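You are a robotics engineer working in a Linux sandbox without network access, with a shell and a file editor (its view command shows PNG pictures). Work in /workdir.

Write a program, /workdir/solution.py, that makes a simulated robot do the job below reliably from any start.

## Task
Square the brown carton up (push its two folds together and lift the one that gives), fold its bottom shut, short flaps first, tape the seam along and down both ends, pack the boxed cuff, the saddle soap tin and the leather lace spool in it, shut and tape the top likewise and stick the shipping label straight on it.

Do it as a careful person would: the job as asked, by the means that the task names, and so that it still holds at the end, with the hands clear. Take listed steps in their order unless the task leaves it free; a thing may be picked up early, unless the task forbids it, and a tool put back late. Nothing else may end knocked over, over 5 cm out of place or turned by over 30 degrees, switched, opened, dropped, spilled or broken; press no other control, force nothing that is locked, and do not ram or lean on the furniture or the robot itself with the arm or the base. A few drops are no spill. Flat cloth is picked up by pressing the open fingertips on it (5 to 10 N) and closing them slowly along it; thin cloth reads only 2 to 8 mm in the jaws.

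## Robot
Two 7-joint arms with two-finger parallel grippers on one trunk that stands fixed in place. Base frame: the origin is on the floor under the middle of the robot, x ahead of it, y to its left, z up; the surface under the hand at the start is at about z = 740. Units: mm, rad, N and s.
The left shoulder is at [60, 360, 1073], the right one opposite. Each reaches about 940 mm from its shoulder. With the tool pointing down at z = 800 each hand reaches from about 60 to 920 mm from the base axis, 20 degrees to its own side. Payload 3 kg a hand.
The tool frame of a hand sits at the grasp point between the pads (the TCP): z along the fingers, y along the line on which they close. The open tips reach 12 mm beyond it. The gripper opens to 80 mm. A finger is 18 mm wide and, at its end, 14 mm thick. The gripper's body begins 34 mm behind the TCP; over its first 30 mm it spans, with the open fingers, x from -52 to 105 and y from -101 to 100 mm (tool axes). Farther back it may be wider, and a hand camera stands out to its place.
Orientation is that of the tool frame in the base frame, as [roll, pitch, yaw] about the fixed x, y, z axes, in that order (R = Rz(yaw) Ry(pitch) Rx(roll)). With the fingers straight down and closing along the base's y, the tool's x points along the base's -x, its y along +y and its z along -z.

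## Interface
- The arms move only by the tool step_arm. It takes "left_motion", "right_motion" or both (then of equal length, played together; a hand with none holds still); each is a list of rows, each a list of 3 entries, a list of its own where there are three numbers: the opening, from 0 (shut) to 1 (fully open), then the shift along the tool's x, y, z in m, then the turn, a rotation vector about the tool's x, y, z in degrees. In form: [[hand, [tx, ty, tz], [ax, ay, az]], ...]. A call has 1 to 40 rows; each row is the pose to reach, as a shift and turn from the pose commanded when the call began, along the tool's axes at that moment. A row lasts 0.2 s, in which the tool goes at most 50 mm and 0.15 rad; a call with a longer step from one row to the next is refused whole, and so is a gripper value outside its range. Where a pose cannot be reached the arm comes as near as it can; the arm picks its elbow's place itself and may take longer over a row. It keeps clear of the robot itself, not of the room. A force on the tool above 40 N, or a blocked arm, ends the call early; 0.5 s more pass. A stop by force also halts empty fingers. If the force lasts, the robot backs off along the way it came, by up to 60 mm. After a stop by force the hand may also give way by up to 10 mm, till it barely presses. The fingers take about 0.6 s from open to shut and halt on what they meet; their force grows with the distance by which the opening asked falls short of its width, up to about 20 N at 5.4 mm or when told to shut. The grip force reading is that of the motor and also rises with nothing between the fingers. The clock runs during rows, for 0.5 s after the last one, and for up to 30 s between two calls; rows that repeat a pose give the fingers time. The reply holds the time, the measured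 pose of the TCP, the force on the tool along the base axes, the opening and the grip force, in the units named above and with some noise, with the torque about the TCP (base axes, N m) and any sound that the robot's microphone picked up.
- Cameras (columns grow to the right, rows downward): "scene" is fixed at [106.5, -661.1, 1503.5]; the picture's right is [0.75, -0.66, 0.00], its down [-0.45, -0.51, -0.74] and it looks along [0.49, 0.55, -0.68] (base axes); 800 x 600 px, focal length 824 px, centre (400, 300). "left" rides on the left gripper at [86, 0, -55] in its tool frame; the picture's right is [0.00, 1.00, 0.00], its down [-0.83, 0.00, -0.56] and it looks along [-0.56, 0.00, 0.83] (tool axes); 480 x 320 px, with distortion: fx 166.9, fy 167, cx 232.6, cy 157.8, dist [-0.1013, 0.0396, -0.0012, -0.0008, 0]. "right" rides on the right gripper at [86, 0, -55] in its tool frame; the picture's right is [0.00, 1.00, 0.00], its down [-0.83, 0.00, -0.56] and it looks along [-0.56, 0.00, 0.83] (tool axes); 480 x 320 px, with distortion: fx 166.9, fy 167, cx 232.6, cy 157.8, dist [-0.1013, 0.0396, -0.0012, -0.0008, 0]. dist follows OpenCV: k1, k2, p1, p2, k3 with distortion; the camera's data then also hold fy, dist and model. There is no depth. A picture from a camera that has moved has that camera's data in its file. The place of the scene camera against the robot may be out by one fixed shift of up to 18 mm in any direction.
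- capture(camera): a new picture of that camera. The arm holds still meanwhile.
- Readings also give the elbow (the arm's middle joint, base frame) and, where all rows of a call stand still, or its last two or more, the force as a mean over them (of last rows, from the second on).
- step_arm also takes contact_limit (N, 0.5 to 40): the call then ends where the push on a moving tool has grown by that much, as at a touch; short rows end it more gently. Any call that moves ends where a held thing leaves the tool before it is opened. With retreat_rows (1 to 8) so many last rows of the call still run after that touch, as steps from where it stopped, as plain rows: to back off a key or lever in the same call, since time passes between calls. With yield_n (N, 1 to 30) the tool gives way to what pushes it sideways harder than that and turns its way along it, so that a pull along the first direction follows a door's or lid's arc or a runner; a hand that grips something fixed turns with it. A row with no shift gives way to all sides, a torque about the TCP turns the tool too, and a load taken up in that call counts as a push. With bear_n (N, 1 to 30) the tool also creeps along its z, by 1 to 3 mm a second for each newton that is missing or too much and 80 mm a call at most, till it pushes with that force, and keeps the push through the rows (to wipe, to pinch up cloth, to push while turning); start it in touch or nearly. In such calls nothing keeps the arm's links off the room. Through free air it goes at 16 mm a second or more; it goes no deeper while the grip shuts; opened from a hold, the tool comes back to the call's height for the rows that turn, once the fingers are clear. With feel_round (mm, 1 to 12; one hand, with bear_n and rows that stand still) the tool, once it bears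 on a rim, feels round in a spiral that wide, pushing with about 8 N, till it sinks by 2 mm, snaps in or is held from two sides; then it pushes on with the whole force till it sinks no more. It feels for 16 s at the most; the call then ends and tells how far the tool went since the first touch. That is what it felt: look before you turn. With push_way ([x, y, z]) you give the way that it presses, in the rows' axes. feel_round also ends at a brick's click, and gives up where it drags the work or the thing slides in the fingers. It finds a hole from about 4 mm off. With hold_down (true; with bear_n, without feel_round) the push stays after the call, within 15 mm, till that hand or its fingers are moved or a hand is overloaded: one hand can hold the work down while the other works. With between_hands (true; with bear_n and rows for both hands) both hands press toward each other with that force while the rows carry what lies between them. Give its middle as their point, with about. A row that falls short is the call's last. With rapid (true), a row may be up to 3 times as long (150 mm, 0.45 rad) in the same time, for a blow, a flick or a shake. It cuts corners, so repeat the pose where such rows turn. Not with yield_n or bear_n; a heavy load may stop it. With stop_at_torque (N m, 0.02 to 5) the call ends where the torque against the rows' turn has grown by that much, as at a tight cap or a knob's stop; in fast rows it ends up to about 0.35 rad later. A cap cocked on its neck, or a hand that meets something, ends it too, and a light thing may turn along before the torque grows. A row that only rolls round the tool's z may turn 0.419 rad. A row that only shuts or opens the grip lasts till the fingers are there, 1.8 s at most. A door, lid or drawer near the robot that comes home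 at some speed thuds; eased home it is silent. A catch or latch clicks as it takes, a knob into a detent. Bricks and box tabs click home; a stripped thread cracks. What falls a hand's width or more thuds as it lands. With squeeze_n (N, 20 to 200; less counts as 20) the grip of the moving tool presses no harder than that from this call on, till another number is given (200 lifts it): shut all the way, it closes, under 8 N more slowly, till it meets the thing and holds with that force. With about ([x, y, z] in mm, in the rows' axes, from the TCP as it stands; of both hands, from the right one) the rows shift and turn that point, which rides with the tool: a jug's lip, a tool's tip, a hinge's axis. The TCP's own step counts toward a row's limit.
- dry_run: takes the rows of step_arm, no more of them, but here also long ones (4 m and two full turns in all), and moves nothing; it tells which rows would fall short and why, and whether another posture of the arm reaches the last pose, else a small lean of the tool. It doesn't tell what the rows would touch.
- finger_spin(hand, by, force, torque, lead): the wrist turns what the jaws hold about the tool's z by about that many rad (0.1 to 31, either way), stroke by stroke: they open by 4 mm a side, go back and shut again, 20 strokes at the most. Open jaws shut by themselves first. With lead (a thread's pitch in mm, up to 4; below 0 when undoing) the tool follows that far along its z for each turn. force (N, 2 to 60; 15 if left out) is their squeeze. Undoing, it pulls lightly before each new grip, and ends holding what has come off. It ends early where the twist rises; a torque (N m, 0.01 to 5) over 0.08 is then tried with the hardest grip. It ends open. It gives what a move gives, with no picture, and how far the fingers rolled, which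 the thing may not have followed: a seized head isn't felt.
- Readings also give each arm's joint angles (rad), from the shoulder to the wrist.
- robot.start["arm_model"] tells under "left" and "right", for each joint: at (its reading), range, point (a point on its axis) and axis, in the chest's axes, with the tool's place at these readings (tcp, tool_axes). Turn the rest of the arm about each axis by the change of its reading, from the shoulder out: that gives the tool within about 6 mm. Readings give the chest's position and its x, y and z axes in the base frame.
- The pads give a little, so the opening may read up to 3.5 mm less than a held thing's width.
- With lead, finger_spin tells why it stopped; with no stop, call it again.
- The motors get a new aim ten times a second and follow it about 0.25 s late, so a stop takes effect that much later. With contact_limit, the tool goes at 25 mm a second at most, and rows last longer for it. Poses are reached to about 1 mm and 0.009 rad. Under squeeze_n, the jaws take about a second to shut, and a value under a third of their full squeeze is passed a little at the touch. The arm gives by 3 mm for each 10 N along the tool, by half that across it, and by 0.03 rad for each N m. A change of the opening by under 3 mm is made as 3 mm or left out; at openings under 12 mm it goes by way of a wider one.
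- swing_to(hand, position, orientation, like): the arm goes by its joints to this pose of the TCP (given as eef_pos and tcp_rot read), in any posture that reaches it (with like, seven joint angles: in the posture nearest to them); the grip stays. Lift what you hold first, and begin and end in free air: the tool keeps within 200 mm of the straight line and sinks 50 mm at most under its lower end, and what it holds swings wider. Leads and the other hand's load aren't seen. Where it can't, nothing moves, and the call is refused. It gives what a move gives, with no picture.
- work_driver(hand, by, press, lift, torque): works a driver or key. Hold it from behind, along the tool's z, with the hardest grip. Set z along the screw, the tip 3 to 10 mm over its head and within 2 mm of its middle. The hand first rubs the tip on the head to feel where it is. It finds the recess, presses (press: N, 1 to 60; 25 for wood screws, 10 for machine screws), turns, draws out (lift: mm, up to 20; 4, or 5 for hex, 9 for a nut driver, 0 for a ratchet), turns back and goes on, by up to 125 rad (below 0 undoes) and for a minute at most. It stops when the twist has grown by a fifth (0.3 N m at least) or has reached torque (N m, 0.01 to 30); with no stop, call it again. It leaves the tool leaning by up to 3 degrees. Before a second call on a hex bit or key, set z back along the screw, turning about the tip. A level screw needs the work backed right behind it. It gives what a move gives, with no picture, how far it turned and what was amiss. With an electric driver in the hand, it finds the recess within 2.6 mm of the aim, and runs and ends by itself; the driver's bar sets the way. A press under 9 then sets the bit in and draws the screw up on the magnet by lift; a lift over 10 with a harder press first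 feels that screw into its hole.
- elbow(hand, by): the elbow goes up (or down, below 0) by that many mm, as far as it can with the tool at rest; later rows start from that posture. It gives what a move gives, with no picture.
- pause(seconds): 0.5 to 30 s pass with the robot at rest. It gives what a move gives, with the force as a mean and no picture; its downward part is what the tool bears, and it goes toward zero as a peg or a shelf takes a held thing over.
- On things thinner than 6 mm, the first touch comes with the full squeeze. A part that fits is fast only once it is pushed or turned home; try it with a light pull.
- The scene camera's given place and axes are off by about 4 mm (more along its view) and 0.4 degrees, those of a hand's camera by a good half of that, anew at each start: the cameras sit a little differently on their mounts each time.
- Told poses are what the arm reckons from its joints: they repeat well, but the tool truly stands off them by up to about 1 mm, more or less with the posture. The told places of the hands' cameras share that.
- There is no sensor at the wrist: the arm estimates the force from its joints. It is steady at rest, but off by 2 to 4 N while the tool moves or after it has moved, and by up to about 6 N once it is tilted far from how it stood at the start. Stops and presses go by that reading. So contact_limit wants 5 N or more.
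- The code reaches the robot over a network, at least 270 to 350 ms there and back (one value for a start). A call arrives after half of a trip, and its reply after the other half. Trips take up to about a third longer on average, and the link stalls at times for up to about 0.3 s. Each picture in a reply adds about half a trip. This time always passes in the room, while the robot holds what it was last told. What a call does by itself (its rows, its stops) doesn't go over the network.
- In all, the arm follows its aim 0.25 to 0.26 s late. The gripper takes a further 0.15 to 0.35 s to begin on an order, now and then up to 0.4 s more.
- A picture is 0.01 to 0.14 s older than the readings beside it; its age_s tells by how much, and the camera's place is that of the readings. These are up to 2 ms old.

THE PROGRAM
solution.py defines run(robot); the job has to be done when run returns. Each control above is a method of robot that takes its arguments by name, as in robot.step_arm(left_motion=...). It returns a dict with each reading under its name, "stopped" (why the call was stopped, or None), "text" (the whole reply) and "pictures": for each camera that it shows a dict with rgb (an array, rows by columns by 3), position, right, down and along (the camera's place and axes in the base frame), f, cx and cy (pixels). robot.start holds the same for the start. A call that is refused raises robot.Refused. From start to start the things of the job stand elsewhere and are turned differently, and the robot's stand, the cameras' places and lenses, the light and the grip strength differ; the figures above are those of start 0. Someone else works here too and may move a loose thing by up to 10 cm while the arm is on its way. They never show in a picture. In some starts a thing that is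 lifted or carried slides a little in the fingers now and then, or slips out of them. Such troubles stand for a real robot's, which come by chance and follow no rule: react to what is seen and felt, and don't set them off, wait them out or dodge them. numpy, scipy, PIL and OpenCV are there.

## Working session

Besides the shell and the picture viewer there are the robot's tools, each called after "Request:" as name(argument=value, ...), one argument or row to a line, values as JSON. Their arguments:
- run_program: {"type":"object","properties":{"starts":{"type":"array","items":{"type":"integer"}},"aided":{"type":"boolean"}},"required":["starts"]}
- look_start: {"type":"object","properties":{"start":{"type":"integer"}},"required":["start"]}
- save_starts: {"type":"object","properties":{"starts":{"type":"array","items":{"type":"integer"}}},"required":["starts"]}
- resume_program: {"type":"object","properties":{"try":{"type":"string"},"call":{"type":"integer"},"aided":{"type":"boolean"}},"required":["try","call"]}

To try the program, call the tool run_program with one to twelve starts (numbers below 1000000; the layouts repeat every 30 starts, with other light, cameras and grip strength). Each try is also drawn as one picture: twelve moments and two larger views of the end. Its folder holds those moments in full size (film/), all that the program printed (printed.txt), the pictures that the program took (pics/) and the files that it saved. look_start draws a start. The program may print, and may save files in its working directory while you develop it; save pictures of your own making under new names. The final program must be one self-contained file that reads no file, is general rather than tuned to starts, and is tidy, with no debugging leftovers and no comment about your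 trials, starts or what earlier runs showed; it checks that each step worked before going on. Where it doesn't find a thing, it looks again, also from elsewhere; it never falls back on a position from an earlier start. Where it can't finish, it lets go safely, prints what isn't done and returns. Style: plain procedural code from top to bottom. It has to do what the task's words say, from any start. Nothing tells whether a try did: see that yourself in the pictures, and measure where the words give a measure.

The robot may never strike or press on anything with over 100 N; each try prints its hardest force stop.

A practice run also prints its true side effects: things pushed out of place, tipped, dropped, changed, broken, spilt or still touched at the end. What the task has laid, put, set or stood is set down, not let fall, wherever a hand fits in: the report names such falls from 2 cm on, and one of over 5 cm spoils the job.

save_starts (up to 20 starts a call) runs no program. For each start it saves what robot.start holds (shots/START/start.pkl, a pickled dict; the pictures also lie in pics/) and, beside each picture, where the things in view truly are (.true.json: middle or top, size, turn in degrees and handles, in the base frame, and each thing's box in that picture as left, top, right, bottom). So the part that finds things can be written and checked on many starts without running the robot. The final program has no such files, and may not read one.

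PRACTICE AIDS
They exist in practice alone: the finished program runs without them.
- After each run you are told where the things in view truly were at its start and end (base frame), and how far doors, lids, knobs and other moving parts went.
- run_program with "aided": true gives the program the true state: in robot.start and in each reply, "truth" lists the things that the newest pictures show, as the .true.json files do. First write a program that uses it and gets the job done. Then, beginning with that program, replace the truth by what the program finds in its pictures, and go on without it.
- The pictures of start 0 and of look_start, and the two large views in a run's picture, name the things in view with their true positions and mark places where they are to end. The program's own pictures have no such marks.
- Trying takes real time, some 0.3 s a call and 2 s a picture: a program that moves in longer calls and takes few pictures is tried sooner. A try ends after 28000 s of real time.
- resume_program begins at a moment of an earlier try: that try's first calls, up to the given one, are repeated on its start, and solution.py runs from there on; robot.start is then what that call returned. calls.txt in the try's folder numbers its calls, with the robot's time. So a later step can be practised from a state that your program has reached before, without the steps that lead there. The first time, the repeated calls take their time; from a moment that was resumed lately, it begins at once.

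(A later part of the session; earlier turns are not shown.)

```bash
cd /workdir; sed -n 325,600p src/3_job.py
```

```text
        for _ in range(5):
            if find_box(room, before, after)[0] is after:
                break
            centre, along = room["box"]
            axis, half = np.cross(Z, along), HALF_WIDE + CARD / 2
            if before is BOTTOM_UP:
                corners = block_corners((-109 * along, 109 * along), (-126 * Z, 53 * Z))
                quarter_turn(centre, room["spot"] + 30 * X, axis, half, corners, 0 * Z, -50)
            else:
                corners = block_corners((-126 * along, 53 * along), (-109 * Z, 109 * Z))
                quarter_turn(centre, room["spot"], axis, half, corners, 35 * Z - 15 * along, -76)
        else:
            raise Unfinished("the carton could not be turned upright")


def swivel(room, mid, short, spread, goal_along, aside=0):
    """Pinch the far or the left long flap, which leans out by `spread`, and turn the carton on or beside its spot."""
    spot = room["spot"] - aside * Y
    for _ in range(4):
        centre, along = room["box"]
        out, goal_out = (np.cross(Z, v) * np.sign(np.cross(Z, v) @ (X + Y)) for v in (along, goal_along))
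        turn = wrap(yaw_of(goal_out) - yaw_of(out))
        if abs(turn) < 6 and apart(centre, spot) < 20:
            room["box"] = (centre, along * np.sign(along @ goal_along))
            return
        up = Z * cos(spread) + out * sin(spread)
        reach, R = HALF_WIDE * out + WALL / 2 * Z + 50 * up, tool(-up, np.cross(Z, out))
        lift = 12 * (mid == MID_ON_FLAPS)
        way = [(level(centre + (spot - centre) * share, mid) + rot(Z, turn * share) @ reach,
                rot(Z, turn * share) @ R) for share in np.linspace(0, 1, 7)]
        hover("left", [backed_off(*way[0], 55), *way[::3]], 0.6)
        go("left", backed_off(*way[0], 55))
        if go("left", way[0][0], step=12, contact_limit=8):
            grip("left", 0)
            if 1 < gap("left") < 7:
                go("left", *[(p + lift * Z, R) for p, R in way], way[-1], step=20, turn=0.1)
                room["box"] = (spot, rot(Z, turn) @ along)
            grip("left", 0.6)
        go("left", backed_off(place("left"), facing("left"), 70))
        find_box(room, open_carton(mid, short, -spread))
    raise Unfinished("the carton could not be turned on the spot")


# ---------------------------------------------------------------- folding the flaps

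def finger_on(point, R, normal, side):
    """Where the open hand stands when the tip of its finger on that side touches a plane at the point."""
    sign = np.sign(R[:, 1] @ side)
    corners = np.array([(x, sign * y, 12) for x in (-9, 9) for y in (40, 54)]) @ R.T
    middle = corners.mean(axis=0)
    return point - middle + normal * ((middle - corners) @ normal).max()


def folding_poses(hinges, across, half, angle, radius, tilt, splay=0, clear=2):
    """Both hands, each with its inner finger on one of two facing flaps that are folded by this angle."""
    poses = []
    for hand in HANDS:
        out = across * np.sign(across @ SIDE[hand])
        toward = np.cross(Z, out) * -np.sign(np.cross(Z, out)[0])
        lean = out * cos(splay) - toward * sin(splay)
        R = tool(-lean * sin(tilt) - Z * cos(tilt), toward * cos(splay) + out * sin(splay))
        normal = out * cos(angle) + Z * sin(angle)
        point = hinges + half * out + radius * (Z * cos(angle) - out * sin(angle)) + clear * normal
        poses.append((finger_on(point, R, normal, -out), R, 1))
    return poses


def reach_behind_flaps(poses):
    hover_both([[pose] for pose in poses], 1)
    together([[(p + 50 * Z,) for p, _, _ in poses], poses])


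def fold_short_flaps(centre, along, mid):
    """Fold both short flaps in together, and so far past flat that they stay about flat."""
    def at(angle, clear=2):
        radius = np.interp(angle, (0, 20, 45, 70, 90, 135), (66, 58, 48, 40, 36, 38))
        return folding_poses(level(centre, mid + 47), along, HALF_LONG, angle, radius,
                             np.interp(angle, (90, 130), (18, 8)), 15, clear)

    reach_behind_flaps(at(0, 20))
    together([at(angle) for angle in [*range(0, 157, 10), 157]], step=15)
    wait(25)
    together([at(angle) for angle in (140, 120, 100, 80)], step=15)
    move({hand: [place(hand) + 130 * Z] for hand in HANDS})


def fold_long_flaps(centre, along, mid, spread):
    """Crease both long flaps down together. Let go, they stand about half open."""
    def at(angle, clear=2):
        radius = np.interp(angle, (0, 20, 45, 70), (66, 58, 46, 34))
        clear += np.interp(angle, (-45, -25), (4, 0))
        return folding_poses(level(centre, mid + 51), np.cross(Z, along), HALF_WIDE, angle, radius, 25, 0, clear)

    first = at(-spread, 2)
    reach_behind_flaps([(p + 22 * SIDE[hand], R, 1) for hand, (p, R, _) in zip(HANDS, first)])
    together([first] + [at(angle) for angle in range(-30, 91, 10) if angle > -spread], step=15)
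    wait(8)
    together([at(angle) for angle in (70, 50, 30)], step=15)
    move({hand: [place(hand) + 80 * Z + 30 * SIDE[hand]] for hand in HANDS})


def spread_long_flaps(centre, along):
    """Bend both long flaps outward together, so that a hand fits in between them."""
    def at(angle):
        poses = []
        for hand in HANDS:
            out = np.cross(Z, along) * np.sign(np.cross(Z, along) @ SIDE[hand])
            R = tool(-Z * cos(22) - out * sin(22), out)
            tip = level(centre, MID_ON_BOTTOM + 51) + HALF_WIDE * out + 58 * (Z * cos(angle) + out * sin(angle))
            poses.append((tip - R @ vec(11, 0, 13), R, 0.8))
        return poses

    hover_both([[(p + 90 * SIDE[hand], R), (p, R)] for hand, (p, R, _) in zip(HANDS, at(-16))], 0.8)
    together([[(p + 60 * Z,) for p, _, _ in at(-16)], at(-16)])
    together([at(angle) for angle in range(0, 71, 10)], step=12)
    wait(8)
    together([at(angle) for angle in (55, 40, 25)], step=15)
    move({hand: [place(hand) + 70 * Z, place(hand) + 110 * Z + 70 * SIDE[hand]] for hand in HANDS})


# ---------------------------------------------------------------- taping

STRETCHES = {"far end", "far edge", "first half", "second half", "last stretch", "near edge", "near end"}


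def gun_grasp(gun):
    """The grasp on the lying gun's handle, close behind the roll."""
    grip_point, nose = gun
    return level(grip_point, TABLE + 29), tool(-Z, -nose)


def on_the_roll(gun, height=0):
    """The right hand with both open fingertips on the lying gun's roll, in line with the handle, where it won't tip."""
    grip_point, nose = gun
    under = np.cross(nose, Z)
    R = tool(-Z * cos(27) - under * sin(27), -under)
    return level(grip_point + 75 * nose - 2 * under, TABLE + 54 + height) - R @ vec(-9, 0, 12), R


def slide_gun(room, goal):
    """Press on the roll and slide the lying gun to the goal."""
    for attempt in range(7):
        hover("right", [on_the_roll(room["gun"], 130), on_the_roll(room["gun"]), on_the_roll(goal)], 0.65, TABLE + 190)
        go("right", on_the_roll(room["gun"], 130), rest=1)
        expected, gun = room["gun"], find_gun(room)
        room["gun"] = gun
        if apart(gun[0], goal[0]) < 8 and gun[1] @ goal[1] > cos(4 + 2 * attempt):
            return
        if apart(gun[0], expected[0]) > 30:
            if goal is not room["gun home"] and apart(expected[0], room["gun home"][0]) < 15:
                room["gun home"] = gun  # someone has laid it elsewhere
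            continue
        go("right", on_the_roll(gun, 12), rest=2)
        unloaded = force("right")[2]
        go("right", on_the_roll(gun, -3), step=2, rest=2)
        log("roll force", round(force("right")[2] - unloaded, 1))
        if force("right")[2] > unloaded + 3:
            # The gun only turns with the hand while it slides, so a short way is made longer.
            detour = max(0, 25 - apart(gun[0], goal[0]) / 2) * (gun[1] @ goal[1] < cos(4))
            halfway = ((gun[0] + goal[0]) / 2 - detour * gun[1], unit(gun[1] + goal[1]))
            go("right", on_the_roll(halfway, -3), on_the_roll(goal, -3), step=8, turn=0.04, rest=1)
            room["gun"] = goal
        go("right", on_the_roll(room["gun"], 130))
    raise Unfinished("the tape gun could not be slid along the table")


def handy_place(room):
    """The nearest place for the gun where the hand can take it upright, clear of the feeder and the carton."""
    (home, home_nose), (label, along) = room["gun home"], room["label"]
    outline = vec(-114, 11), vec(-114, -11), vec(-50, 11), vec(10, 22), vec(75, 25), vec(130, 30), vec(193, 43)
    fingers = [vec(u, w) for u in (-31, 31) for w in (52, 80, 104)] + [vec(-108, 15)]

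    def spread(points, grip_point, nose):
        return level(grip_point, TABLE) + np.array(points) @ [nose, np.cross(nose, Z)]

    p, R, _ = tab_pose(*label_approach(room["label"]), 0, 38)
    hand = np.vstack([block((-31, 0, 31), range(-104, 105, 16), [-34]), block((-9, 9), (-33, -19, 19, 33), (-12, 12))])
    peeling = np.vstack([p - back * along - 4 * Z + hand @ R.T for back in (0, 10)])

    def cost(gun):
        way = np.vstack([spread(outline, home + (gun[0] - home) * share, unit(home_nose + (gun[1] - home_nose) * share))
                         for share in (0.25, 0.5, 0.75, 1)])
        margins = (outside_block(spread(fingers, *gun), label + 14 * along, along, (72, 59), LABEL_TOP).min() - 14,
                   outside_block(way, label + 26 * along, along, (64, 59), LABEL_TOP).min() - 12,
                   outside_block(way, *room["box"], (HALF_LONG, HALF_WIDE), FREE).min() - 30,
                   outside_block(peeling, gun[0] - 50 * gun[1], gun[1], (64, 11), TABLE + 47).min() - 6,
                   outside_block(peeling, spread([(75, -28)], *gun)[0], gun[1], (53, 53), TABLE + 58).min() - 6,
                   outside_block(peeling, spread([(170, 25)], *gun)[0], gun[1], (23, 20), TABLE + 55).min() - 6,
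                   apart(gun[0], BASE["right"]) - 370)
        return apart(gun[0], home) + abs(yaw_of(gun[1]) - yaw_of(home_nose)) - 30 * np.minimum(margins, 0).sum()

    return min(((home + vec(x, y, 0), rot(Z, turn) @ home_nose)
                for x in range(-40, 101, 10) for y in range(0, 221, 10) for turn in (0, -12, 12)), key=cost)


def holds_gun():
    return abs(gap("right") - 22) < 3


def take_gun(room, ready, then):
    """Pick the gun up and bring it to the ready pose, in a posture that suits the poses that follow."""
    handy = handy_place(room)
    log("handy", handy[0].round(), yaw_of(handy[1]), "from", room["gun home"][0].round())
    for _ in range(6):
        slide_gun(room, handy)
        p, R = gun_grasp(room["gun"])
        hover("right", [(p + 130 * Z, R), (p, R), (p + 270 * Z, DOWN)], 0.65, TABLE + 190)
        go("right", p + 130 * Z, rest=1)
        room["gun"] = find_gun(room)
        p, R = gun_grasp(room["gun"])
        if apart(p, handy[0]) > 12:
            continue
        if go("right", (p + 55 * Z, R)) and go("right", p, step=12, contact_limit=10):
            grip("right", 0)
            if holds_gun():
                go("right", p + 30 * Z, step=10)
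            if holds_gun():
                go("right", p + 150 * Z, (p + 300 * Z, DOWN), ready, step=25, turn=0.1)
            if holds_gun():
                swing("right", *ready, then)
            if holds_gun():
                return
            grip("right", 0.65)
        rise("right", TABLE + 160)
        room["gun"] = find_gun(room)
    raise Unfinished("the tape gun could not be picked up")


def put_gun_back(room):
    p, R = gun_grasp(room["gun"])
    go("right", (p + 300 * Z, DOWN), (p + 200 * Z, R), step=25, turn=0.1)
    swing("right", p + 200 * Z, R, [(p, R)])
    if holds_gun():
        go("right", p + 12 * Z, step=25)
    if holds_gun():
        touch("right", p - 3 * Z, 5)
    dropped = not holds_gun()
    grip("right", 0.65)
    go("right", p + 150 * Z)
    if dropped:
        room["gun"] = find_gun(room)


def gun_pose(roller, run, pitch, droop):
    """The hand's pose with the gun's roller at a point. At pitch 90 its nose points down, at less it trails."""
    nose, under = -run * cos(pitch) - Z * sin(pitch), run * sin(pitch) - Z * cos(pitch)
    return roller - 180 * nose - 31 * under, tool(np.cross(nose, under), -nose) @ rot(Y, -droop)


def tape_seam(room, mid):
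    """Hold the long flaps shut and run one strip up the far end, along the seam and down the near end.

    Returns the stretches on which tape was heard coming off the roll.
    """
    centre, along = room["box"]
    top, left, taped, droop = level(centre, mid + 53), np.cross(Z, along), set(), 0

    def roller(end, *points):
        """The roller so far past the far (1) or near (-1) end's edge and so high above it, at this pitch."""
        edge = top + end * (HALF_LONG + CARD / 2) * along
        return [gun_pose(edge - ahead * along + up * Z, -along, pitch, droop) for ahead, up, pitch in points]

    (p, R), = roller(1, (-20, 50, 100))
    aside = (p - 170 * Y, R)
    take_gun(room, aside, roller(1, (-20, -40, 100), (110, 8, 60)) + roller(-1, (4, -38, 42)))
    droop = gun_droop()
    log("droop", round(droop, 1))

    press = top - 45 * along
    hover("left", [(press, tool(-Z, -along))], 0.8)
    go("left", press + 58 * Z)
    go("left", (press + 36 * Z, None, 0.7), (press + 21 * Z, None, 0.5), (press + 14 * Z, None, 0.4), step=6, rest=3)
    go("left", press + 6 * Z, step=3, rest=2)
    trace("held")

    def roll(stretch, poses):
```

```bash
cd /workdir; cat src/2_sight.py
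```

```text
# ---------------------------------------------------------------- shapes

CUFF, TIN, SPOOL = "boxed cuff", "saddle soap tin", "leather lace spool"
GOODS = {CUFF: (85, 55, 36), TIN: (54, 54, 27), SPOOL: (50, 50, 36)}
SPREAD = 38                 # how far the long top flaps stay leaning out while the carton is packed
LABEL_LONG, LABEL_WIDE, LABEL_TOP, TAB = 114.0, 76.0, TABLE + 75, 38.0

# A shape is a colour, the height of its main outline and convex solids: along it, to its left, and height.
Shape = collections.namedtuple("Shape", "colour height solids")
Sighting = collections.namedtuple("Sighting", "centre along match pose")


def block(xs, ys, zs):
    return np.array(list(itertools.product(xs, ys, zs)), float)


def slab(length, width, low, high):
    return block((-length / 2, length / 2), (-width / 2, width / 2), (low, high))


def disc(radius, centre):
    return np.array([centre + radius * heading(angle) for angle in range(0, 360, 15)])


def open_carton(mid, short, long):
    """The carton with its short and long upper flaps folded in by these angles."""
    solids = []
    for out, half, width, hinge, angle in ((X, HALF_LONG, HALF_WIDE, 47, short), (Y, HALF_WIDE, HALF_LONG, 51, long)):
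        for side in (out, -out):
            edge = np.array([half * side + way * (width - CARD) * np.cross(Z, side) for way in (-1, 1)])
            top = edge + (mid + hinge) * Z
            solids += [np.vstack([edge + TABLE * Z, top]),
                       np.vstack([top, top + FLAP * (Z * cos(angle) - side * sin(angle))])]
    if mid == MID_ON_BOTTOM:
        solids.append(slab(2 * HALF_LONG, 2 * HALF_WIDE, TABLE, TABLE))
    return Shape("card", mid + 51 + FLAP * min(cos(short), cos(long)), solids)


FLAT = Shape("card", FLAT_TOP, [slab(FLAT_LONG, FLAT_WIDE, FLAT_TOP - 3, FLAT_TOP)])
LYING = Shape("card", TABLE + 157, [slab(217, FLAT_WIDE, TABLE, TABLE + 157)])
STANDING, BOTTOM_UP = open_carton(MID_ON_FLAPS, 0, 0), open_carton(MID_ON_FLAPS, 90, 90)
UPRIGHT, SHUT = open_carton(MID_ON_BOTTOM, 0, 0), open_carton(MID_ON_BOTTOM, 90, 90)
SPREAD_OPEN = open_carton(MID_ON_BOTTOM, 0, -SPREAD)
ON_ITS_END = Shape("card", TABLE + 217, [block((-126, 53), (-78, 78), (TABLE, TABLE + 217))])
GUN = Shape("red", TABLE + 50, [disc(38, vec(75, 28, TABLE + 55)), block((-114, 15), (-11, 11), (TABLE + 15, TABLE + 43))])
FALLEN_SPOOL = Shape("leather", TABLE + 25, [slab(29, 42, TABLE + 25, TABLE + 25)])
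LABEL = Shape("white", LABEL_TOP, [slab(LABEL_LONG, LABEL_WIDE, LABEL_TOP, LABEL_TOP)])


# ---------------------------------------------------------------- seeing

CAMERA = vec(86, 0, -55)
CAMERA_TILT = 34
LOOK_PITCH = 19             # with the hand pitched by this much, what lies under the camera is clear of the fingers
SURE = 0.5                  # the least match that counts as found
camera_error = {hand: np.zeros(3) for hand in HANDS}


def ramp(value, no, yes):
    return np.clip(2 * (value - no) / (yes - no) - 1, -1, 1)


def likeness(colour, warm, green, light):
    """From -1 to 1: how well pixels match a colour. Warmth, greenness and lightness count from the table's blue."""
    tests = {"table": [(warm, 0.22, 0.08)],
             "card": [(warm, 0.2, 0.8), (green, -0.25, -0.1)],
             "magenta": [(green, -0.05, -0.35), (warm, 1.3, 1.0)],
             "red": [(green, -0.04, -0.24), (warm, 0.3, 0.8)],
             "leather": [(warm, 0.5, 1.0), (light, 0.1, -0.3)],
             "pale": [(warm, 0.08, 0.28), (warm, 0.92, 0.72), (light, -0.4, 0.2), (green, -0.2, -0.1)],
             "gold": [(warm, 0.1, 0.3), (green + 0.3 * light, 0.1, 0.2)],
             "white": [(warm, 0.08, 0.22), (warm, 0.85, 0.6), (light, -0.3, 0.6)]}
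    return np.min([ramp(*test) for test in tests[colour]], axis=0)


def with_colours(picture):
    red, green, blue = np.log(cv2.GaussianBlur(np.float32(picture["rgb"]), (0, 0), 0.5) + 6).transpose(2, 0, 1)
    colours = np.dstack([red - blue, green - (red + blue) / 2, (red + green + blue) / 3])
    lit = colours[colours[..., 2] > 3.5]
    bluest = lit[lit[:, 0] < np.percentile(lit[:, 0], 6) + 0.06]
    return {**picture, "colours": colours - np.median(bluest, axis=0)}


def snap(hand):
    picture = with_colours(take_in(robot.capture(camera=hand))["pictures"][hand])
    return {**picture, "position": picture["position"] + facing(hand) @ camera_error[hand], "gap": gap(hand)}


def top_view(picture, origin, reach, scale):
    """The colours as they lie on the level plane round the origin (columns along x, rows along y), and where they are seen."""
    steps = np.arange(-round(reach * scale), round(reach * scale) + 1) / scale
    rays = origin + steps[None, :, None] * X + steps[:, None, None] * Y - picture["position"]
    depth = np.maximum(rays @ picture["along"], 1)
    x, y = rays @ picture["right"] / depth, rays @ picture["down"] / depth
    k1, k2, p1, p2, k3 = picture["dist"]
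    r2 = np.minimum(x * x + y * y, 4)
    stretch = 1 + r2 * (k1 + r2 * (k2 + r2 * k3))
    column = picture["cx"] + picture["f"] * (x * stretch + 2 * p1 * x * y + p2 * (r2 + 2 * x * x))
    row = picture["cy"] + picture["fy"] * (y * stretch + 2 * p2 * x * y + p1 * (r2 + 2 * y * y))
    past_the_hand = (y < 0.22) | (y < 0.7) & (np.abs(x) < picture["gap"] / 200 - 0.05)
    seen = past_the_hand & (r2 < 4) & (row > 1) & (column > 1) & (column < picture["rgb"].shape[1] - 2)
    view = cv2.remap(picture["colours"], np.float32(column), np.float32(row), cv2.INTER_LINEAR)
    return view.transpose(2, 0, 1), np.float32(seen)


def silhouette(picture, shape, pose, origin, reach, scale):
    """The shape at a pose, as top_view would show it. Card gives, so the pose may also stretch and shear it."""
    x, y, yaw, longer, wider, shear = pose
    axes = np.array([(1 + longer) * heading(yaw), (1 + wider) * heading(yaw + 90 + shear), Z])
    eye, half = picture["position"], round(reach * scale)
    mask = np.zeros((2 * half + 1, 2 * half + 1), np.uint8)
    for solid in shape.solids:
        rays = solid @ axes + vec(x, y, 0) - eye
        pixels = (eye + rays * (origin[2] - eye[2]) / rays[:, 2:] - origin)[:, :2] * scale + half
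        cv2.fillConvexPoly(mask, cv2.convexHull(np.int32(np.round(16 * pixels))), 1, cv2.LINE_8, 4)
    return mask


def colour_map(picture, colour, origin, reach, scale):
    """The likeness to a colour in a top view, with fine print closed over."""
    view, seen = top_view(picture, origin, reach, scale)
    return cv2.morphologyEx(np.float32(likeness(colour, *view)), cv2.MORPH_CLOSE, brush(round(3 * scale))) * seen, seen


def blur(image, seen, sigma):
    return cv2.GaussianBlur(image * seen, (0, 0), sigma) / (cv2.GaussianBlur(seen, (0, 0), sigma) + 1e-3)


def brush(radius):
    return cv2.getStructuringElement(cv2.MORPH_ELLIPSE, (2 * radius + 1, 2 * radius + 1))


def with_border(mask, width):
    """Weights that sum to one inside the mask and to minus one in a band round it."""
    band = cv2.dilate(mask, brush(width)) - mask
    return np.float32(mask / mask.sum() - band / band.sum())


def extent(shape):
    """The radius of a shape, and the reach of a top view that takes in the shape and its surroundings."""
    radius = max(np.hypot(*solid[:, :2].T).max() for solid in shape.solids)
    return radius, 1.35 * radius + 25


def match(picture, shape, pose):
    """From -1 to 1: how well the shape at this pose stands out in the picture."""
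    radius, size = extent(shape)
    origin, scale = level(pose, shape.height), min(3.0, 200 / radius)
    weights = with_border(silhouette(picture, shape, pose, origin, size, scale), round(12 * scale))
    return (weights * colour_map(picture, shape.colour, origin, size, scale)[0]).sum() / 2


def locate(picture, shape, guess, reach, yaws=(0,), allowed=None):
    """Fit a shape to the picture within reach of the guess, starting from the best of these yaws."""
    radius, size = extent(shape)
    pose, scale = guess, min(0.5, 70 / radius)
    for stray in (reach, 15):
        origin = level(pose, shape.height)
        colour, best = colour_map(picture, shape.colour, origin, size + stray, scale)[0], -np.inf
        for yaw in yaws:
            mask = silhouette(picture, shape, (*origin[:2], yaw, 0, 0, 0), origin, size, scale)
            scores = cv2.matchTemplate(colour, with_border(mask, round(12 * scale)), cv2.TM_CCORR)
            steps = (np.arange(len(scores)) - len(scores) // 2) / scale
            xs, ys = np.meshgrid(origin[0] + steps, origin[1] + steps)
            if allowed:
                scores[~allowed(xs, ys)] = -2
            if scores.max() > best:
                best, pose = scores.max(), vec(xs.flat[scores.argmax()], ys.flat[scores.argmax()], yaw, 0, 0, 0)

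    origin, scale = level(pose, shape.height), min(3.0, 200 / radius)
    colour, seen = colour_map(picture, shape.colour, origin, size, scale)
    edges = (blur(colour, seen, scale) - blur(colour, seen, 6 * scale)) * seen
    steps, stiffness = np.diag([4, 4, 200 / radius, -0.03, -0.03, 2]), 15
    if len(yaws) == 1:  # a round lid, whose rim may or may not shine
        steps, stiffness = np.vstack([steps[:2], (0, 0, 0, 0.1, 0.1, 0)]), 1
    elif shape.colour != "card":
        steps = steps[:3]
    elif len(shape.solids) == 1:
        steps = steps[:5]

    def misfit(change):
        tried = pose + change @ steps
        inside = silhouette(picture, shape, tried, origin, size, scale) > 0
        return edges[inside].sum() * (stiffness * tried[3:5] @ tried[3:5] - 1)

    for _ in range(2):
        simplex = np.vstack([np.eye(len(steps)), np.zeros(len(steps))]) - 0.25
        pose = pose + minimize(misfit, simplex[-1], method="Nelder-Mead",
                               options={"initial_simplex": simplex, "xatol": 0.02, "fatol": np.inf}).x @ steps
    return Sighting(level(pose, TABLE), heading(pose[2]), match(picture, shape, pose), pose)


def look(hand, target, distance, yaw=0):
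    """A picture of the target from this far above, taken with the hand pitched as suits the arm."""
    def pose(pitch):
        R = rot(Z, yaw) @ rot(Y, pitch) @ DOWN
        return target + distance * (Z - sin(LOOK_PITCH - pitch) * heading(yaw)) - R @ CAMERA, R

    def strain(one):
        return max(posture(hand, [(level(one[0], max(one[0][2], FREE)), one[1]), one])[0], 0.03)

    p, R = min(map(pose, LOOK_PITCH + vec(0, -9, 9, -19, -29)), key=strain)
    other = HANDS[hand == "left"]
    if apart(place(other), p) < 330:
        park(other)
    with contextlib.suppress(Unfinished):  # a picture from short of that place serves as well
        hover(hand, [(p, R)], 1)
        go(hand, p, rest=1)
    return snap(hand)


def views(hand, target, distance):
    """Pictures of the target: first from straight above, then, as long as more are wanted, from elsewhere."""
    for x, y, farther in ((0, 0, 0), (0, 0, 70), (0, 130, 40), (0, -130, 40), (90, 0, 40), (-60, 0, 40)):
        yield look(hand, target + vec(x, y, 0), distance + farther)


def find(what, hand, shape, guess, distance, reach, yaws=(0,), allowed=None):
    for picture in views(hand, level(guess, shape.height), distance):
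        sighting = locate(picture, shape, guess, reach, yaws, allowed)
        if sighting.match > SURE:
            return sighting
    raise Unfinished(f"the {what} was not found")


def about(along, degrees, step=4):
    return yaw_of(along) + np.arange(-degrees, degrees + 1, step)


def calibrate(hand, shape, centre, along, distance):
    """Learn how the camera sits on its mount: its error turns with the hand, while the thing lies still."""
    for _ in range(3):
        terms, places = [], []
        for yaw in (-80, 0, 80):
            picture = look(hand, level(centre, shape.height), distance, yaw)
            centre = locate(picture, shape, centre, 110, about(along, 20)).centre
            terms.append(np.hstack([np.eye(2), rot(Z, yaw)[:2, :2]]))
            places.append(centre[:2])
        solution, misfit = np.linalg.lstsq(np.vstack(terms), np.hstack(places), rcond=None)[:2]
        log("calibrate", hand, solution.round(1), misfit.round(1))
        if misfit[0] < 12:
            camera_error[hand] -= (rot(Y, LOOK_PITCH) @ DOWN).T @ vec(*solution[2:], 0)
            return


# ---------------------------------------------------------------- finding things

TABLE_WIDTH, BENCH_DEPTH = 1240, 400


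def bare_table(picture, origin, reach, share):
    """The x and y of points, 2 mm apart, on each stretch of bare table that has this share of the largest one's size."""
    blue = np.uint8(colour_map(picture, "table", origin, reach, 0.5)[0] > 0)
    _, patches, sizes, _ = cv2.connectedComponentsWithStats(cv2.morphologyEx(blue, cv2.MORPH_OPEN, brush(3)))
    areas = np.r_[0, sizes[1:, cv2.CC_STAT_AREA]]
    rows, columns = np.nonzero(areas[patches] > share * areas.max())
    return origin[0] - reach + 2 * columns, origin[1] - reach + 2 * rows


def find_table_edges():
    """The x of the table's front edge and the y of its left edge."""
    origin = vec(430, 330, TABLE)
    for picture in views("left", origin, 480):
        xs, ys = bare_table(picture, origin, 480, 0.5)
        if len(xs) > 20000:
            return np.percentile(xs, 2), np.percentile(ys, 99.8)
    raise Unfinished("the table was not found")


def find_leaflet(room):
    """A point on the foot of the leaflet that stands behind the bench, and the way it leans."""
    origin = vec(room["front"] + BENCH_DEPTH, room["middle"], TABLE)
    for picture in views("left", origin, 400):
        xs, ys = bare_table(picture, origin, 260, 0.1)
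        rows = np.unique(ys[np.abs(ys - origin[1]) < 140])
        if len(rows) > 80:
            ends = np.array([xs[ys == y].max() for y in rows])
            slope, x = theilslopes(ends, rows - origin[1], method="joint")[:2]
            if np.median(np.abs(ends - x - slope * (rows - origin[1]))) < 4:
                return vec(x, origin[1], TABLE), unit(vec(1, -slope, 0))
    raise Unfinished("the leaflet was not found")


def on_bench(room, taken=()):
    """A test for places on the front part of the table that are not near any of the taken (place, radius)."""
    def test(xs, ys):
        free = (xs > room["front"]) & (xs < room["front"] + BENCH_DEPTH) & (np.abs(ys - room["middle"]) < TABLE_WIDTH / 2)
        for point, radius in taken:
            free &= apart((xs, ys), point) > radius
        return free
    return test


def locate_goods(picture, name, guess, reach, allowed=None, floor=TABLE):
    """Fit one of the goods to the picture. A round one that shows no pale lid may be the tin, lying upside down."""
    top = floor + GOODS[name][2]
    if name == CUFF:
        shape = Shape("magenta", top, [slab(*GOODS[name][:2], floor, top)])
        return locate(picture, shape, guess, reach, range(0, 180, 10), allowed)
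    for colour, radius in (("pale", 23 if name == TIN else 25), ("gold", 27)):
        sighting = locate(picture, Shape(colour, top, [disc(radius, top * Z)]), guess, reach, (0,), allowed)
        if sighting.match > SURE:
            break
    return sighting


def gold_rim(guess):
    """How yellow the rim of the round lid at this place is, from close by. That tells the tin from the spool."""
    picture = look("left", level(guess, TABLE + 30), 210)
    centre = locate_goods(picture, SPOOL, guess, 20).centre
    green = top_view(picture, level(centre, TABLE + 30), 30, 1)[0][1]
    radius = np.hypot(*np.mgrid[-30:31, -30:31])
    log("rim", centre.round(), np.percentile(green[(radius > 21) & (radius < 29)], 90).round(2))
    return np.percentile(green[(radius > 21) & (radius < 29)], 90)


def carton_hides(picture, point, room):
    """Tells whether the picture shows the open carton where this point would be."""
    if not room["box"]:
        return False
    centre, along = room["box"]
    return silhouette(picture, SPREAD_OPEN, (*centre[:2], yaw_of(along), 0, 0, 0), level(point, TABLE + 25), 1, 1).any()


def find_goods(room):
    """Look over the left half of the bench for the goods that are not packed yet."""
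    guess = vec(room["front"] + 200, room["middle"] + 290, TABLE)
    taken, missing = [(room["box"][0], 100)] if room["box"] else [], list(room["goods"])
    for picture in views("left", guess + 36 * Z, 440):
        for name in missing[:]:
            sighting = locate_goods(picture, name, guess, 380, on_bench(room, taken))
            if sighting.match > SURE:
                room["goods"][name] = sighting[:2]
                taken.append((sighting.centre, 40))
                missing.remove(name)
        if missing == [SPOOL]:
            sighting = locate(picture, FALLEN_SPOOL, guess, 380, range(0, 180, 15), on_bench(room, taken))
            log("fallen?", sighting.centre.round(), round(sighting.match, 2), carton_hides(picture, sighting.centre, room))
            if sighting.match > 0.65 and not carton_hides(picture, sighting.centre, room):
                stand_spool_up(sighting.centre, room)
        if not missing:
            break
    need(not missing, f"the {' and the '.join(missing)} could not be found")
    if TIN in room["goods"] and gold_rim(room["goods"][TIN][0]) < gold_rim(room["goods"][SPOOL][0]):
        room["goods"].update({TIN: room["goods"][SPOOL], SPOOL: room["goods"][TIN]})


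def still_there(name, room):
    """Check from close by that one of the goods is where it should be; if not, look for the goods anew."""
    sighting = locate_goods(snap("left"), name, room["goods"][name][0], 20)
    if sighting.match > SURE and apart(sighting.centre, room["goods"][name][0]) < 22:
        room["goods"][name] = sighting[:2]
        return True
    find_goods(room)
    return False


def find_flat(room):
    """The middle of the flat carton and the way to its fold that gives, which lies away from the upper slots."""
    guess = room["flat"][0]
    for picture in views("left" if guess[1] > -20 else "right", level(guess, FLAT_TOP), 440):
        centre, along, quality, _ = locate(picture, FLAT, guess, 200, range(0, 180, 3), on_bench(room))
        light = top_view(picture, level(centre, FLAT_TOP), 140, 1)[0][2]

        def slot_darkness(way):
            points = np.int32(140.5 + block(range(-37, -22), (-115, -100, -85, -70, 70, 85, 100, 115), [0])
                              @ [way, np.cross(Z, way), Z])
            values = light[points[:, 1], points[:, 0]].reshape(15, 8)
            return np.median(values) - values.min(axis=0).mean()

        if quality > 0.65 and abs(slot_darkness(along) - slot_darkness(-along)) > 0.06:
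            return centre, max(along, -along, key=slot_darkness)
    raise Unfinished("the flat carton was not found")


def find_gun(room):
    """The grasp point on the gun's handle and the way its nose points, from where the hand is if that shows it."""
    guess = room["gun"][0]
    sighting = locate(snap("right"), GUN, guess, 30, about(room["gun"][1], 20))
    if sighting.match < 0.65:
        sighting = find("tape gun", "right", GUN, guess, 360, 250, range(0, 360, 6), on_bench(room))
    return sighting[:2]


def gun_droop():
    """How far the held gun has tipped nose down in the jaws, from where the edges of its handle meet in a picture."""
    for _ in range(4):
        picture = snap("right")
        lens = np.array([[picture["f"], 0, picture["cx"]], [0, picture["fy"], picture["cy"]], [0, 0, 1]])
        rgb = cv2.undistort(np.uint8(picture["rgb"]), lens, np.array(picture["dist"]))
        red, green, blue = np.log(cv2.GaussianBlur(np.float32(rgb), (0, 0), 0.7) + 6).transpose(2, 0, 1)
        handle = (green - (red + blue) / 2 < -0.14) | (red < 3)
        rows, middle = np.arange(10, 210), round(picture["cx"])
        widths = handle[rows, middle:].argmin(axis=1) + handle[rows, middle - 1::-1].argmin(axis=1) - 4
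        usable = (widths > 20) & (widths < 150)
        if usable.sum() > 30:
            rows, widths = rows[usable] - picture["cy"], widths[usable]
            slope, width = theilslopes(widths, rows, method="joint")[:2]
            droop = np.degrees(np.arctan2(-slope * picture["fy"], width)) - CAMERA_TILT
            if -5 < droop < 22 and np.median(np.abs(widths - width - slope * rows)) < 2:
                return droop
        go("right", place("right") + 25 * Z - 15 * Y, rest=2)
    raise Unfinished("the tape gun is not in the hand as it should be")


def find_label(room, guess, distance, reach):
    """The middle of the label on the feeder and the way from its free end into the feeder."""
    sighting = find("label", "right", LABEL, guess, distance, reach, range(-66, 67, 6), on_bench(room))
    return level(sighting.centre, LABEL_TOP), sighting.along


def find_box(room, *shapes):
    """Note where the carton stands now. Returns which of the shapes it has, and the picture from above."""
    centre, along = room["box"]
    height = max(shape.height for shape in shapes)
    for picture in views("left", level(centre, height), 310):
        sightings = [locate(picture, shape, centre, 110, about(along, 28)) for shape in shapes]
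        matches = vec(*[sighting.match for sighting in sightings])
        if len(shapes) > 1:
            # From the side, a shape of the wrong height no longer fits.
            side_view = look("left", level(centre + 130 * Y, height), 290)
            log("top", matches.round(2))
            matches = (matches + [match(side_view, shape, seen.pose) for shape, seen in zip(shapes, sightings)]) / 2
        log("box", matches.argmax(), matches.round(2))
        if matches.max() > 0.6:
            room["box"] = sightings[matches.argmax()][:2]
            if apart(room["box"][0], centre) < 60:
                return shapes[matches.argmax()], picture
            centre, along = room["box"]
    raise Unfinished("the carton was not found in the shape it should have")


def survey(room):
    """Find the table, the leaflet and all things of the job."""
    front, left = find_table_edges()
    room.update(front=front, left=left, middle=left - TABLE_WIDTH / 2)
    room["leaflet"] = find_leaflet(room)
    find_goods(room)
    room["flat"] = (vec(front + 200, room["middle"], TABLE), -Y)
    room["flat"] = find_flat(room)
    right_half = vec(front + 180, room["middle"] - 340, TABLE)
    room["gun"] = find("tape gun", "right", GUN, right_half, 420, 300, range(0, 360, 6), on_bench(room))[:2]
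    room["gun home"] = room["gun"]
    room["label"] = find_label(room, right_half + 90 * X, 380, 300)
    calibrate("right", LABEL, *room["label"], 190)
```

```bash
cd /workdir; cat dev.py drv.py; cat summ.py mont.py; cat tmp/off.py tmp/pic.py tmp/t3.py; cat build.py
```

```text
import sys,pickle,json,numpy as np,glob,types
P=types.ModuleType('P')
src=''.join(open(f).read() for f in sorted(glob.glob('/workdir/src/*.py')))
open('prog.py','w').write(src)
exec(compile(src,'prog.py','exec'),P.__dict__)
globals().update({k:v for k,v in P.__dict__.items() if not k.startswith('__') and k!='run'})
T={}; TT={}; ROOM={}
def log(*a,**k): print(f"[{now.get('t',0):.0f}]",*a,file=open("log.txt","a"))
P.log=log
def truth(): return {t['name']:t for t in now.get('truth') or []}
def parts():
    return ' '.join(''.join(w[0] for w in n.split()[2:])+f"={t['now']:.0f}" for n,t in sorted(truth().items()) if 'now' in t)
def trace(tag='',hands=HANDS):
    s=f"{tag}:"
    for h in hands: s+=f" {h[0].upper()} e={(place(h)-aim[h][0]).round().astype(int).tolist()} F={force(h).round().astype(int).tolist()} g={gap(h)}"
    s+=' '+' '.join(x.split('heard')[1].strip(': ')[:30] for x in NEW); NEW.clear()
    log(s)
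NEW=[]; P.trace=trace
def where(n=3):
    f=sys._getframe(1); st=[]
    while f and len(st)<n:
        if f.f_code.co_filename=='prog.py' and f.f_code.co_name not in('move','go','together','<genexpr>','views','snap','look','find','hover','swing'): st.append(f'{f.f_code.co_name}:{f.f_lineno}')
        f=f.f_back
    return st
_take=P.take_in; LAST=[None]; VERB=[]
def take_in(r):
    _take(r); NEW.extend(l for l in r['text'].splitlines() if 'heard' in l)
    if r.get('pictures'): T.update(truth())
    bad=[l for l in r['text'].split('\n') if 'out of reach' in l]
    if (r['stopped'] and 'as much as was asked' not in r['stopped']) or bad:
        m=f"!! {where(2)} {str(r['stopped'])[:90]} {[b[-90:] for b in bad]}"; log(m); print(f"[{r['t']:.0f}]",m)
    if VERB: log('  q',where(1),*[f"{h[0]} {np.round(now[h+'_joint angles'],1)} el{np.round(now[h+'_elbow']).astype(int)}" for h in VERB])
    for h in HANDS:
        q=now[h+'_joint angles']; e=now[h+'_elbow']; wall=730-SIDE[h][1]*(e[1]-ROOM.get('middle',0))
        if (q[3]>2.84 or wall<150) and LAST[0]!=(h,where(1)): LAST[0]=(h,where(1)); log('cramped',h,where(2),np.round(q,1),f'wall {wall:.0f}')
    return r
P.take_in=take_in
NP=[0]
def keep(pic,c,name):
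    name=f'v{NP[0]:02d}_{name}'.replace(' ','_'); NP[0]+=1
    cv2.imwrite(name+'.png',np.asarray(pic['rgb'])[:,:,::-1])
    d={k:(np.asarray(v).tolist()) for k,v in pic.items() if k not in('rgb','colours')}; d['truth']=now.get('truth'); d['tcp']=[place(c).tolist(),facing(c).tolist()] if c!='scene' else None
    json.dump(d,open(name+'.json','w')); return pic
def cap(c,name): return keep(take_in(P.robot.capture(camera=c))['pictures'][c],c,name)
P.cap=cap
_snap=P.snap
P.snap=lambda h: keep(_snap(h),h,where(1)[0].split(':')[0] if where(1) else 'x')
def true_pose(kind,along):
    t=truth()
    if kind in GOODS and kind in t: return vec(*t[kind]['centre']),t[kind]['yaw'] if kind==CUFF else None
    if kind=='flat' and 'brown carton inside' in t:
        t=t['brown carton inside']; u=heading(t['yaw']); return level(t['top'],TABLE)+75*u+44.5*np.cross(Z,u),t['yaw']
    if kind=='gun' and 'red tape gun' in t and 'handles' in t['red tape gun']: t=t['red tape gun']; return level(t['handles'][0],TABLE)+54*heading(t['yaw']),t['yaw']
    if kind=='label' and 'shipping label' in t: t=t['shipping label']; return vec(*t['centre']),t['yaw']+90
    if kind=='box':
        W={k:vec(*t[f'brown carton {k} wall']['centre']) for k in('left','right','back') if f'brown carton {k} wall' in t}
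        if 'brown carton' in t: W['front']=vec(*t['brown carton']['centre'])
        for a,b in(('left','right'),('front','back')):
            if a in W and b in W:
                d=W[a]-W[b]; return (W[a]+W[b])/2,(yaw_of(d*np.sign(d@along)) if a=='left' and abs(d[2])<50 else None)
def report(kind,pose,extra=''):
    t=true_pose(kind,pose[1]); s=f"see {kind} {pose[0][:2].round()} {yaw_of(pose[1]):.1f}"
    if t: s+=f" err {(pose[0]-t[0])[:2].round(1)}"+(f" {wrap(yaw_of(pose[1])-t[1],180 if kind==CUFF else 360):.1f}" if t[1] is not None else '')+(' ##' if apart(pose[0],t[0])>7 else '')
    log(s,extra)
def wrapf(name,after):
    f=getattr(P,name)
    def g(*a,**k):
        r=f(*a,**k); after(r,*a); return r
    setattr(P,name,g); globals()[name]=g
wrapf('find_flat',lambda r,room:report('flat',r)); wrapf('find_gun',lambda r,room:report('gun',r)); wrapf('find_label',lambda r,*a:report('label',r))
wrapf('still_there',lambda r,n,room:report(n,room['goods'][n],'' if r else 'NOT THERE'))
wrapf('find_box',lambda r,room,*a:(report('box',room['box'],parts()),save(room)))
wrapf('find_leaflet',lambda r,room:(ROOM.update(room),log('table',round(room['front']),round(room['left']),'leaflet',r[0].round(),yaw_of(r[1]).round(),[T[k].get(j) for k in T if 'leaflet' in k for j in('centre','yaw')])))
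def _dr(r):
    t=truth().get('red tape gun')
    if t and 'handles' in t:
        h,c=((vec(*x)-place('right'))@facing('right') for x in(t['handles'][0],t['centre'])); log('droop true',round(np.degrees(np.arctan2(c[2]-h[2],h[0]-c[0])),1),'x',h[0].round(1),'ff',now['right_finger_force'])
wrapf('gun_droop',_dr)
wrapf('survey',lambda r,room:save(room))
def save(room): pickle.dump((room,dict(camera_error)),open(f"room{now['t']:04.0f}.pkl",'wb'))
def load(run,t):
    fs=[f for f in sorted(glob.glob(f'/workdir/runs/{run}/room*.pkl')) if int(f[-8:-4])<=t+1]
    room,e=pickle.load(open(fs[-1],'rb')); camera_error.update(e); ROOM.update(room); return room
def start(robot,gl=None,gr=None):
    P.begin(robot); T.update(truth())
    if 'arm_model' not in now: now['arm_model']=pickle.load(open('/workdir/shots/0/start.pkl','rb'))['arm_model']
    for h,g in zip(HANDS,(gl,gr)):
        if g is not None: aim[h]=(*aim[h][:2],g)
import sys; sys.path.insert(0,'/workdir')
import dev; from dev import *
def run(robot): P.run(robot)
import sys,glob,re,os
for d in sorted(glob.glob(f'/workdir/runs/{sys.argv[1]}_start*'),key=lambda d:int(d.split('start')[-1])):
    if not os.path.exists(d+'/log.txt'): continue
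    L=open(d+'/log.txt').read().split('\n'); n=int(d.split('start')[-1])
    out=[]
    for l in L:
        if re.search(r'sounds|label on box|label pinched|NOT THERE|##|lost at|thud|crack|tear',l): out.append(re.sub(r' q=.*g=\S+|: L e=.*g=\S+| [a-z]{2,3}=-?\d+','',l)[:70])
    walls=[int(l.split('wall')[-1]) for l in L if 'cramped' in l]
    rf=[float(l.split()[-1]) for l in L if 'roll force' in l]
    cnt=lambda k:sum(k in l for l in L)
    print(n,f'(L{n%30})',L[0][L[0].find('table'):][:36],f"wall{min(walls) if walls else '-'} roll{min(rf) if rf else '-'} box{cnt('see box')} gun{cnt('see gun')} flat{cnt('see flat')} cal{cnt('calibrate')}",'|',' ; '.join(out))
import sys,cv2,numpy as np,glob,os
if os.path.exists("/workdir/tmp/a.png"): os.remove("/workdir/tmp/a.png")
# mont.py cols scale files...
cols=int(sys.argv[1]); sc=float(sys.argv[2]); fs=sys.argv[3:]
ims=[]
for f in fs:
    crop=None
    if ':' in f: f,c=f.split(':'); crop=[int(x) for x in c.split(',')]
    im=cv2.imread(f)
    if crop: im=im[crop[1]:crop[3],crop[0]:crop[2]]
    if ims: s=min(W/im.shape[1],H/im.shape[0])
    else: s=sc; W=int(im.shape[1]*s); H=int(im.shape[0]*s)
    im=cv2.resize(im,(min(W,int(im.shape[1]*s)),min(H,int(im.shape[0]*s))),interpolation=cv2.INTER_CUBIC if s>1 else cv2.INTER_AREA)
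    t=np.zeros((H,W,3),np.uint8); t[:im.shape[0],:im.shape[1]]=im
    cv2.putText(t,f.split('/')[-1][:-4],(4,14),0,.5,(0,255,0),1); ims.append(t)
while len(ims)%cols: ims.append(np.zeros_like(ims[0]))
cv2.imwrite('/workdir/tmp/a.png',np.vstack([np.hstack(ims[i:i+cols]) for i in range(0,len(ims),cols)]))
import sys; sys.path.insert(0,'/workdir')
import os; os.chdir('/workdir/tmp')
import dev; from dev import *
now.update(pickle.load(open('/workdir/shots/0/start.pkl','rb')))
from off import *
def loadpic(f):
    d=json.load(open(f[:-4]+'.json')); rgb=cv2.imread(f)[:,:,::-1]
    p={k:(np.array(v) if isinstance(v,list) else v) for k,v in d.items() if k not in('truth','tcp')}; p['rgb']=rgb
    return with_colours(p),{t['name']:t for t in d['truth'] or []}
def show(pic,shape,pose,reach=60,scale=2):
    o=level(pose,shape.height); c=colour_map(pic,shape.colour,o,reach,scale)[0]
    rgb=top_view({**pic,'colours':np.float32(pic['rgb'])},o,reach,scale)[0].transpose(1,2,0)[:,:,::-1]
    m=silhouette(pic,shape,pose,o,reach,scale); im=np.hstack([np.uint8(rgb),np.uint8(np.dstack([c*127+128]*3))]).copy()
    cs=cv2.findContours(np.hstack([m,m]),cv2.RETR_LIST,cv2.CHAIN_APPROX_NONE)[0]; cv2.drawContours(im,cs,-1,(0,0,255),1); return im
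def sheet(ims,cols):
    while len(ims)%cols: ims.append(ims[0]*0)
    cv2.imwrite('/workdir/tmp/a.png',np.vstack([np.hstack(ims[i:i+cols]) for i in range(0,len(ims),cols)]))
import glob,re,collections
rows=[]
for f in sorted(glob.glob('/workdir/runs/09[7-9]_start*/log.txt')+glob.glob('/workdir/runs/1*_start*/log.txt')):
    x=None; d={}
    for l in open(f):
        m=re.search(r'droop true (\S+) x (\S+) ff (\S+)',l)
        if m and 'held' not in d: x=tuple(map(float,m.groups()))
        m=re.match(r'\[\d+\] (held|far end|far edge|first half|straight|second half|last stretch|near edge|near end|cut):.*R e=(\[.*?\]) F=(\[.*?\]) g=\S+ ?(.*)',l)
        if not m: continue
        k=m.group(1)
        if k=='held': d={}
        d.setdefault(k,(eval(m.group(2)),eval(m.group(3)),m.group(4).count('rip')))
        if k=='cut' and x:
            h=d['held']; rows.append((x[1],x[0],x[2],f.split('/')[3][:3]+'_'+f.split('start')[1][:3],d['far edge'][0][0],d['first half'][0][2],d['first half'][1][2]-h[1][2],d['second half'][0][2],d['second half'][1][2]-h[1][2],d['far edge'][2],d['first half'][2])); d={}
rows.sort()
print('x droop ff run | farE e1 F1 e2 F2 | rips')
for r in rows[:8]+rows[8:-16:5]+rows[-16:]: print(*r)
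import glob,re
src=''.join(open(f).read() for f in sorted(glob.glob('/workdir/src/*.py')))
out=[l for l in src.split('\n') if not re.match(r'\s*(trace|log|cap)\(',l)]
open('/workdir/final.py','w').write('\n'.join(out))
compile('\n'.join(out),'final.py','exec')
print(len(out),'lines; longest',max(map(len,out)))
```

```bash
cd /workdir; ls runs/108_start243/ | tr '\n' ' '; grep -n -E "held|far e|first half|straight|second half|last stretch|near e|cut|droop|sounds" runs/108_start243/log.txt | cut -c1-170; python mont.py 2 1.6 runs/108_start243/v69_find_box.png runs/108_start243/v70_find_box.png
```

```text
calls.txt film film.png log.txt pics printed.txt prog.py room0070.pkl room0281.pkl room0290.pkl room0340.pkl room0396.pkl room0426.pkl room0462.pkl room0630.pkl room0670.pkl room0721.pkl room0729.pkl room0779.pkl room0825.pkl room0871.pkl room0916.pkl room0960.pkl room0990.pkl room1047.pkl room1077.pkl room1120.pkl room1291.pkl room1384.pkl solution.py v00_find_table_edges.json v00_find_table_edges.png v01_find_leaflet.json v01_find_leaflet.png v02_find_goods.json v02_find_goods.png v03_gold_rim.json v03_gold_rim.png v04_gold_rim.json v04_gold_rim.png v05_find_flat.json v05_find_flat.png v06_survey.json v06_survey.png v07_find_label.json v07_find_label.png v08_calibrate.json v08_calibrate.png v09_calibrate.json v09_calibrate.png v10_calibrate.json v10_calibrate.png v11_still_there.json v11_still_there.png v12_still_there.json v12_still_there.png v13_still_there.json v13_still_there.png v14_still_there.json v14_still_there.png v15_still_there.json v15_still_there.png v16_still_there.json v16_still_there.png v17_find_flat.json v17_find_flat.png v18_find_flat.json v18_find_flat.png v19_calibrate.json v19_calibrate.png v20_calibrate.json v20_calibrate.png v21_calibrate.json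 v21_calibrate.png v22_find_flat.json v22_find_flat.png v23_find_box.json v23_find_box.png v24_find_box.json v24_find_box.png v25_find_box.json v25_find_box.png v26_find_box.json v26_find_box.png v27_find_box.json v27_find_box.png v28_find_box.json v28_find_box.png v29_find_box.json v29_find_box.png v30_find_box.json v30_find_box.png v31_find_box.json v31_find_box.png v32_find_box.json v32_find_box.png v33_find_box.json v33_find_box.png v34_find_gun.json v34_find_gun.png v35_find_gun.json v35_find_gun.png v36_find_gun.json v36_find_gun.png v37_gun_droop.json v37_gun_droop.png v38_find_box.json v38_find_box.png v39_find_box.json v39_find_box.png v40_find_gun.json v40_find_gun.png v41_find_gun.json v41_find_gun.png v42_find_gun.json v42_find_gun.png v43_find_box.json v43_find_box.png v44_find_box.json v44_find_box.png v45_find_box.json v45_find_box.png v46_find_box.json v46_find_box.png v47_find_box.json v47_find_box.png v48_find_box.json v48_find_box.png v49_find_box.json v49_find_box.png v50_find_box.json v50_find_box.png v51_find_box.json v51_find_box.png v52_find_box.json v52_find_box.png v53_still_there.json v53_still_there.png v54_find_box.json v54_find_box.png v55_still_there.json v55_still_there.png v56_find_box.json v56_find_box.png v57_still_there.json v57_still_there.png v58_find_box.json v58_find_box.png v59_find_box.json v59_find_box.png v60_find_box.json v60_find_box.png v61_find_box.json v61_find_box.png v62_find_box.json v62_find_box.png v63_find_box.json v63_find_box.png v64_find_box.json v64_find_box.png v65_find_gun.json v65_find_gun.png v66_find_gun.json v66_find_gun.png v67_find_gun.json v67_find_gun.png v68_gun_droop.json v68_gun_droop.png v69_find_box.json v69_find_box.png v70_find_box.json v70_find_box.png v71_find_label.json v71_find_label.png v72_find_box.json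 v72_find_box.png v73_find_gun.json v73_find_gun.png v74_find_gun.json v74_find_gun.png v75_find_gun.json v75_find_gun.png 41:[510] droop true -0.0 x 57.9 ff 28.6
42:[510] droop -0.7
43:[521] held: L e=[1, -1, 6] F=[-2, -2, 14] g=31.6 R e=[0, 0, 0] F=[3, 2, -9] g=21.8 
44:[527] far end: R e=[4, -1, 0] F=[7, 0, -7] g=22.4 rip
45:[530] far edge: R e=[4, -1, 0] F=[6, 1, -8] g=22.4 rip, rip
46:[537] first half: R e=[1, 0, 0] F=[2, 1, -2] g=21.8 rip, rip
47:[561] second half: R e=[2, 2, -1] F=[2, 1, -1] g=22.0 rip rip, rip, rip, rip
48:[574] last stretch: R e=[1, 2, -2] F=[1, 2, -7] g=21.8 rip, rip, rip
49:[576] near edge: R e=[-1, 3, -2] F=[-5, 2, -6] g=22.4 rip
50:[579] near end: R e=[-1, 3, -2] F=[-4, 2, -5] g=22.4 rip
51:[585] cut: R e=[1, 3, -2] F=[3, 2, -7] g=22.4 snap
52:[618] sounds missing set()
109:[1169] droop true 2.5 x 58.4 ff 28.4
110:[1169] droop 1.8
111:[1181] held: L e=[1, 0, 5] F=[-2, -1, 11] g=31.0 R e=[0, 0, 0] F=[2, 0, -8] g=21.8 
112:[1188] far end: R e=[3, -1, 1] F=[9, 1, -8] g=22.4 rip
113:[1191] far edge: R e=[2, -1, 0] F=[7, 1, -10] g=22.4 rip
114:[1198] first half: R e=[1, 0, 0] F=[2, 1, -6] g=21.8 rip
115:[1221] second half: R e=[0, 1, -1] F=[1, 2, -3] g=21.8 snap, rip, rip rip, rip, rip, rip
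116:[1234] last stretch: R e=[0, 1, -2] F=[1, 2, -8] g=21.8 rip, rip
117:[1236] near edge: R e=[-3, 1, -1] F=[-6, 0, -5] g=22.4 rip
118:[1239] near end: R e=[-3, 1, -2] F=[-6, 1, -5] g=22.4 rip
119:[1245] cut: R e=[0, 0, -2] F=[3, 0, -8] g=22.4 snap
120:[1280] sounds missing set()
128:[1348] held: L e=[0, 0, 0] F=[-1, 0, 1] g=80.0 R e=[0, 0, 4] F=[0, -2, 9] g=56.2 
```

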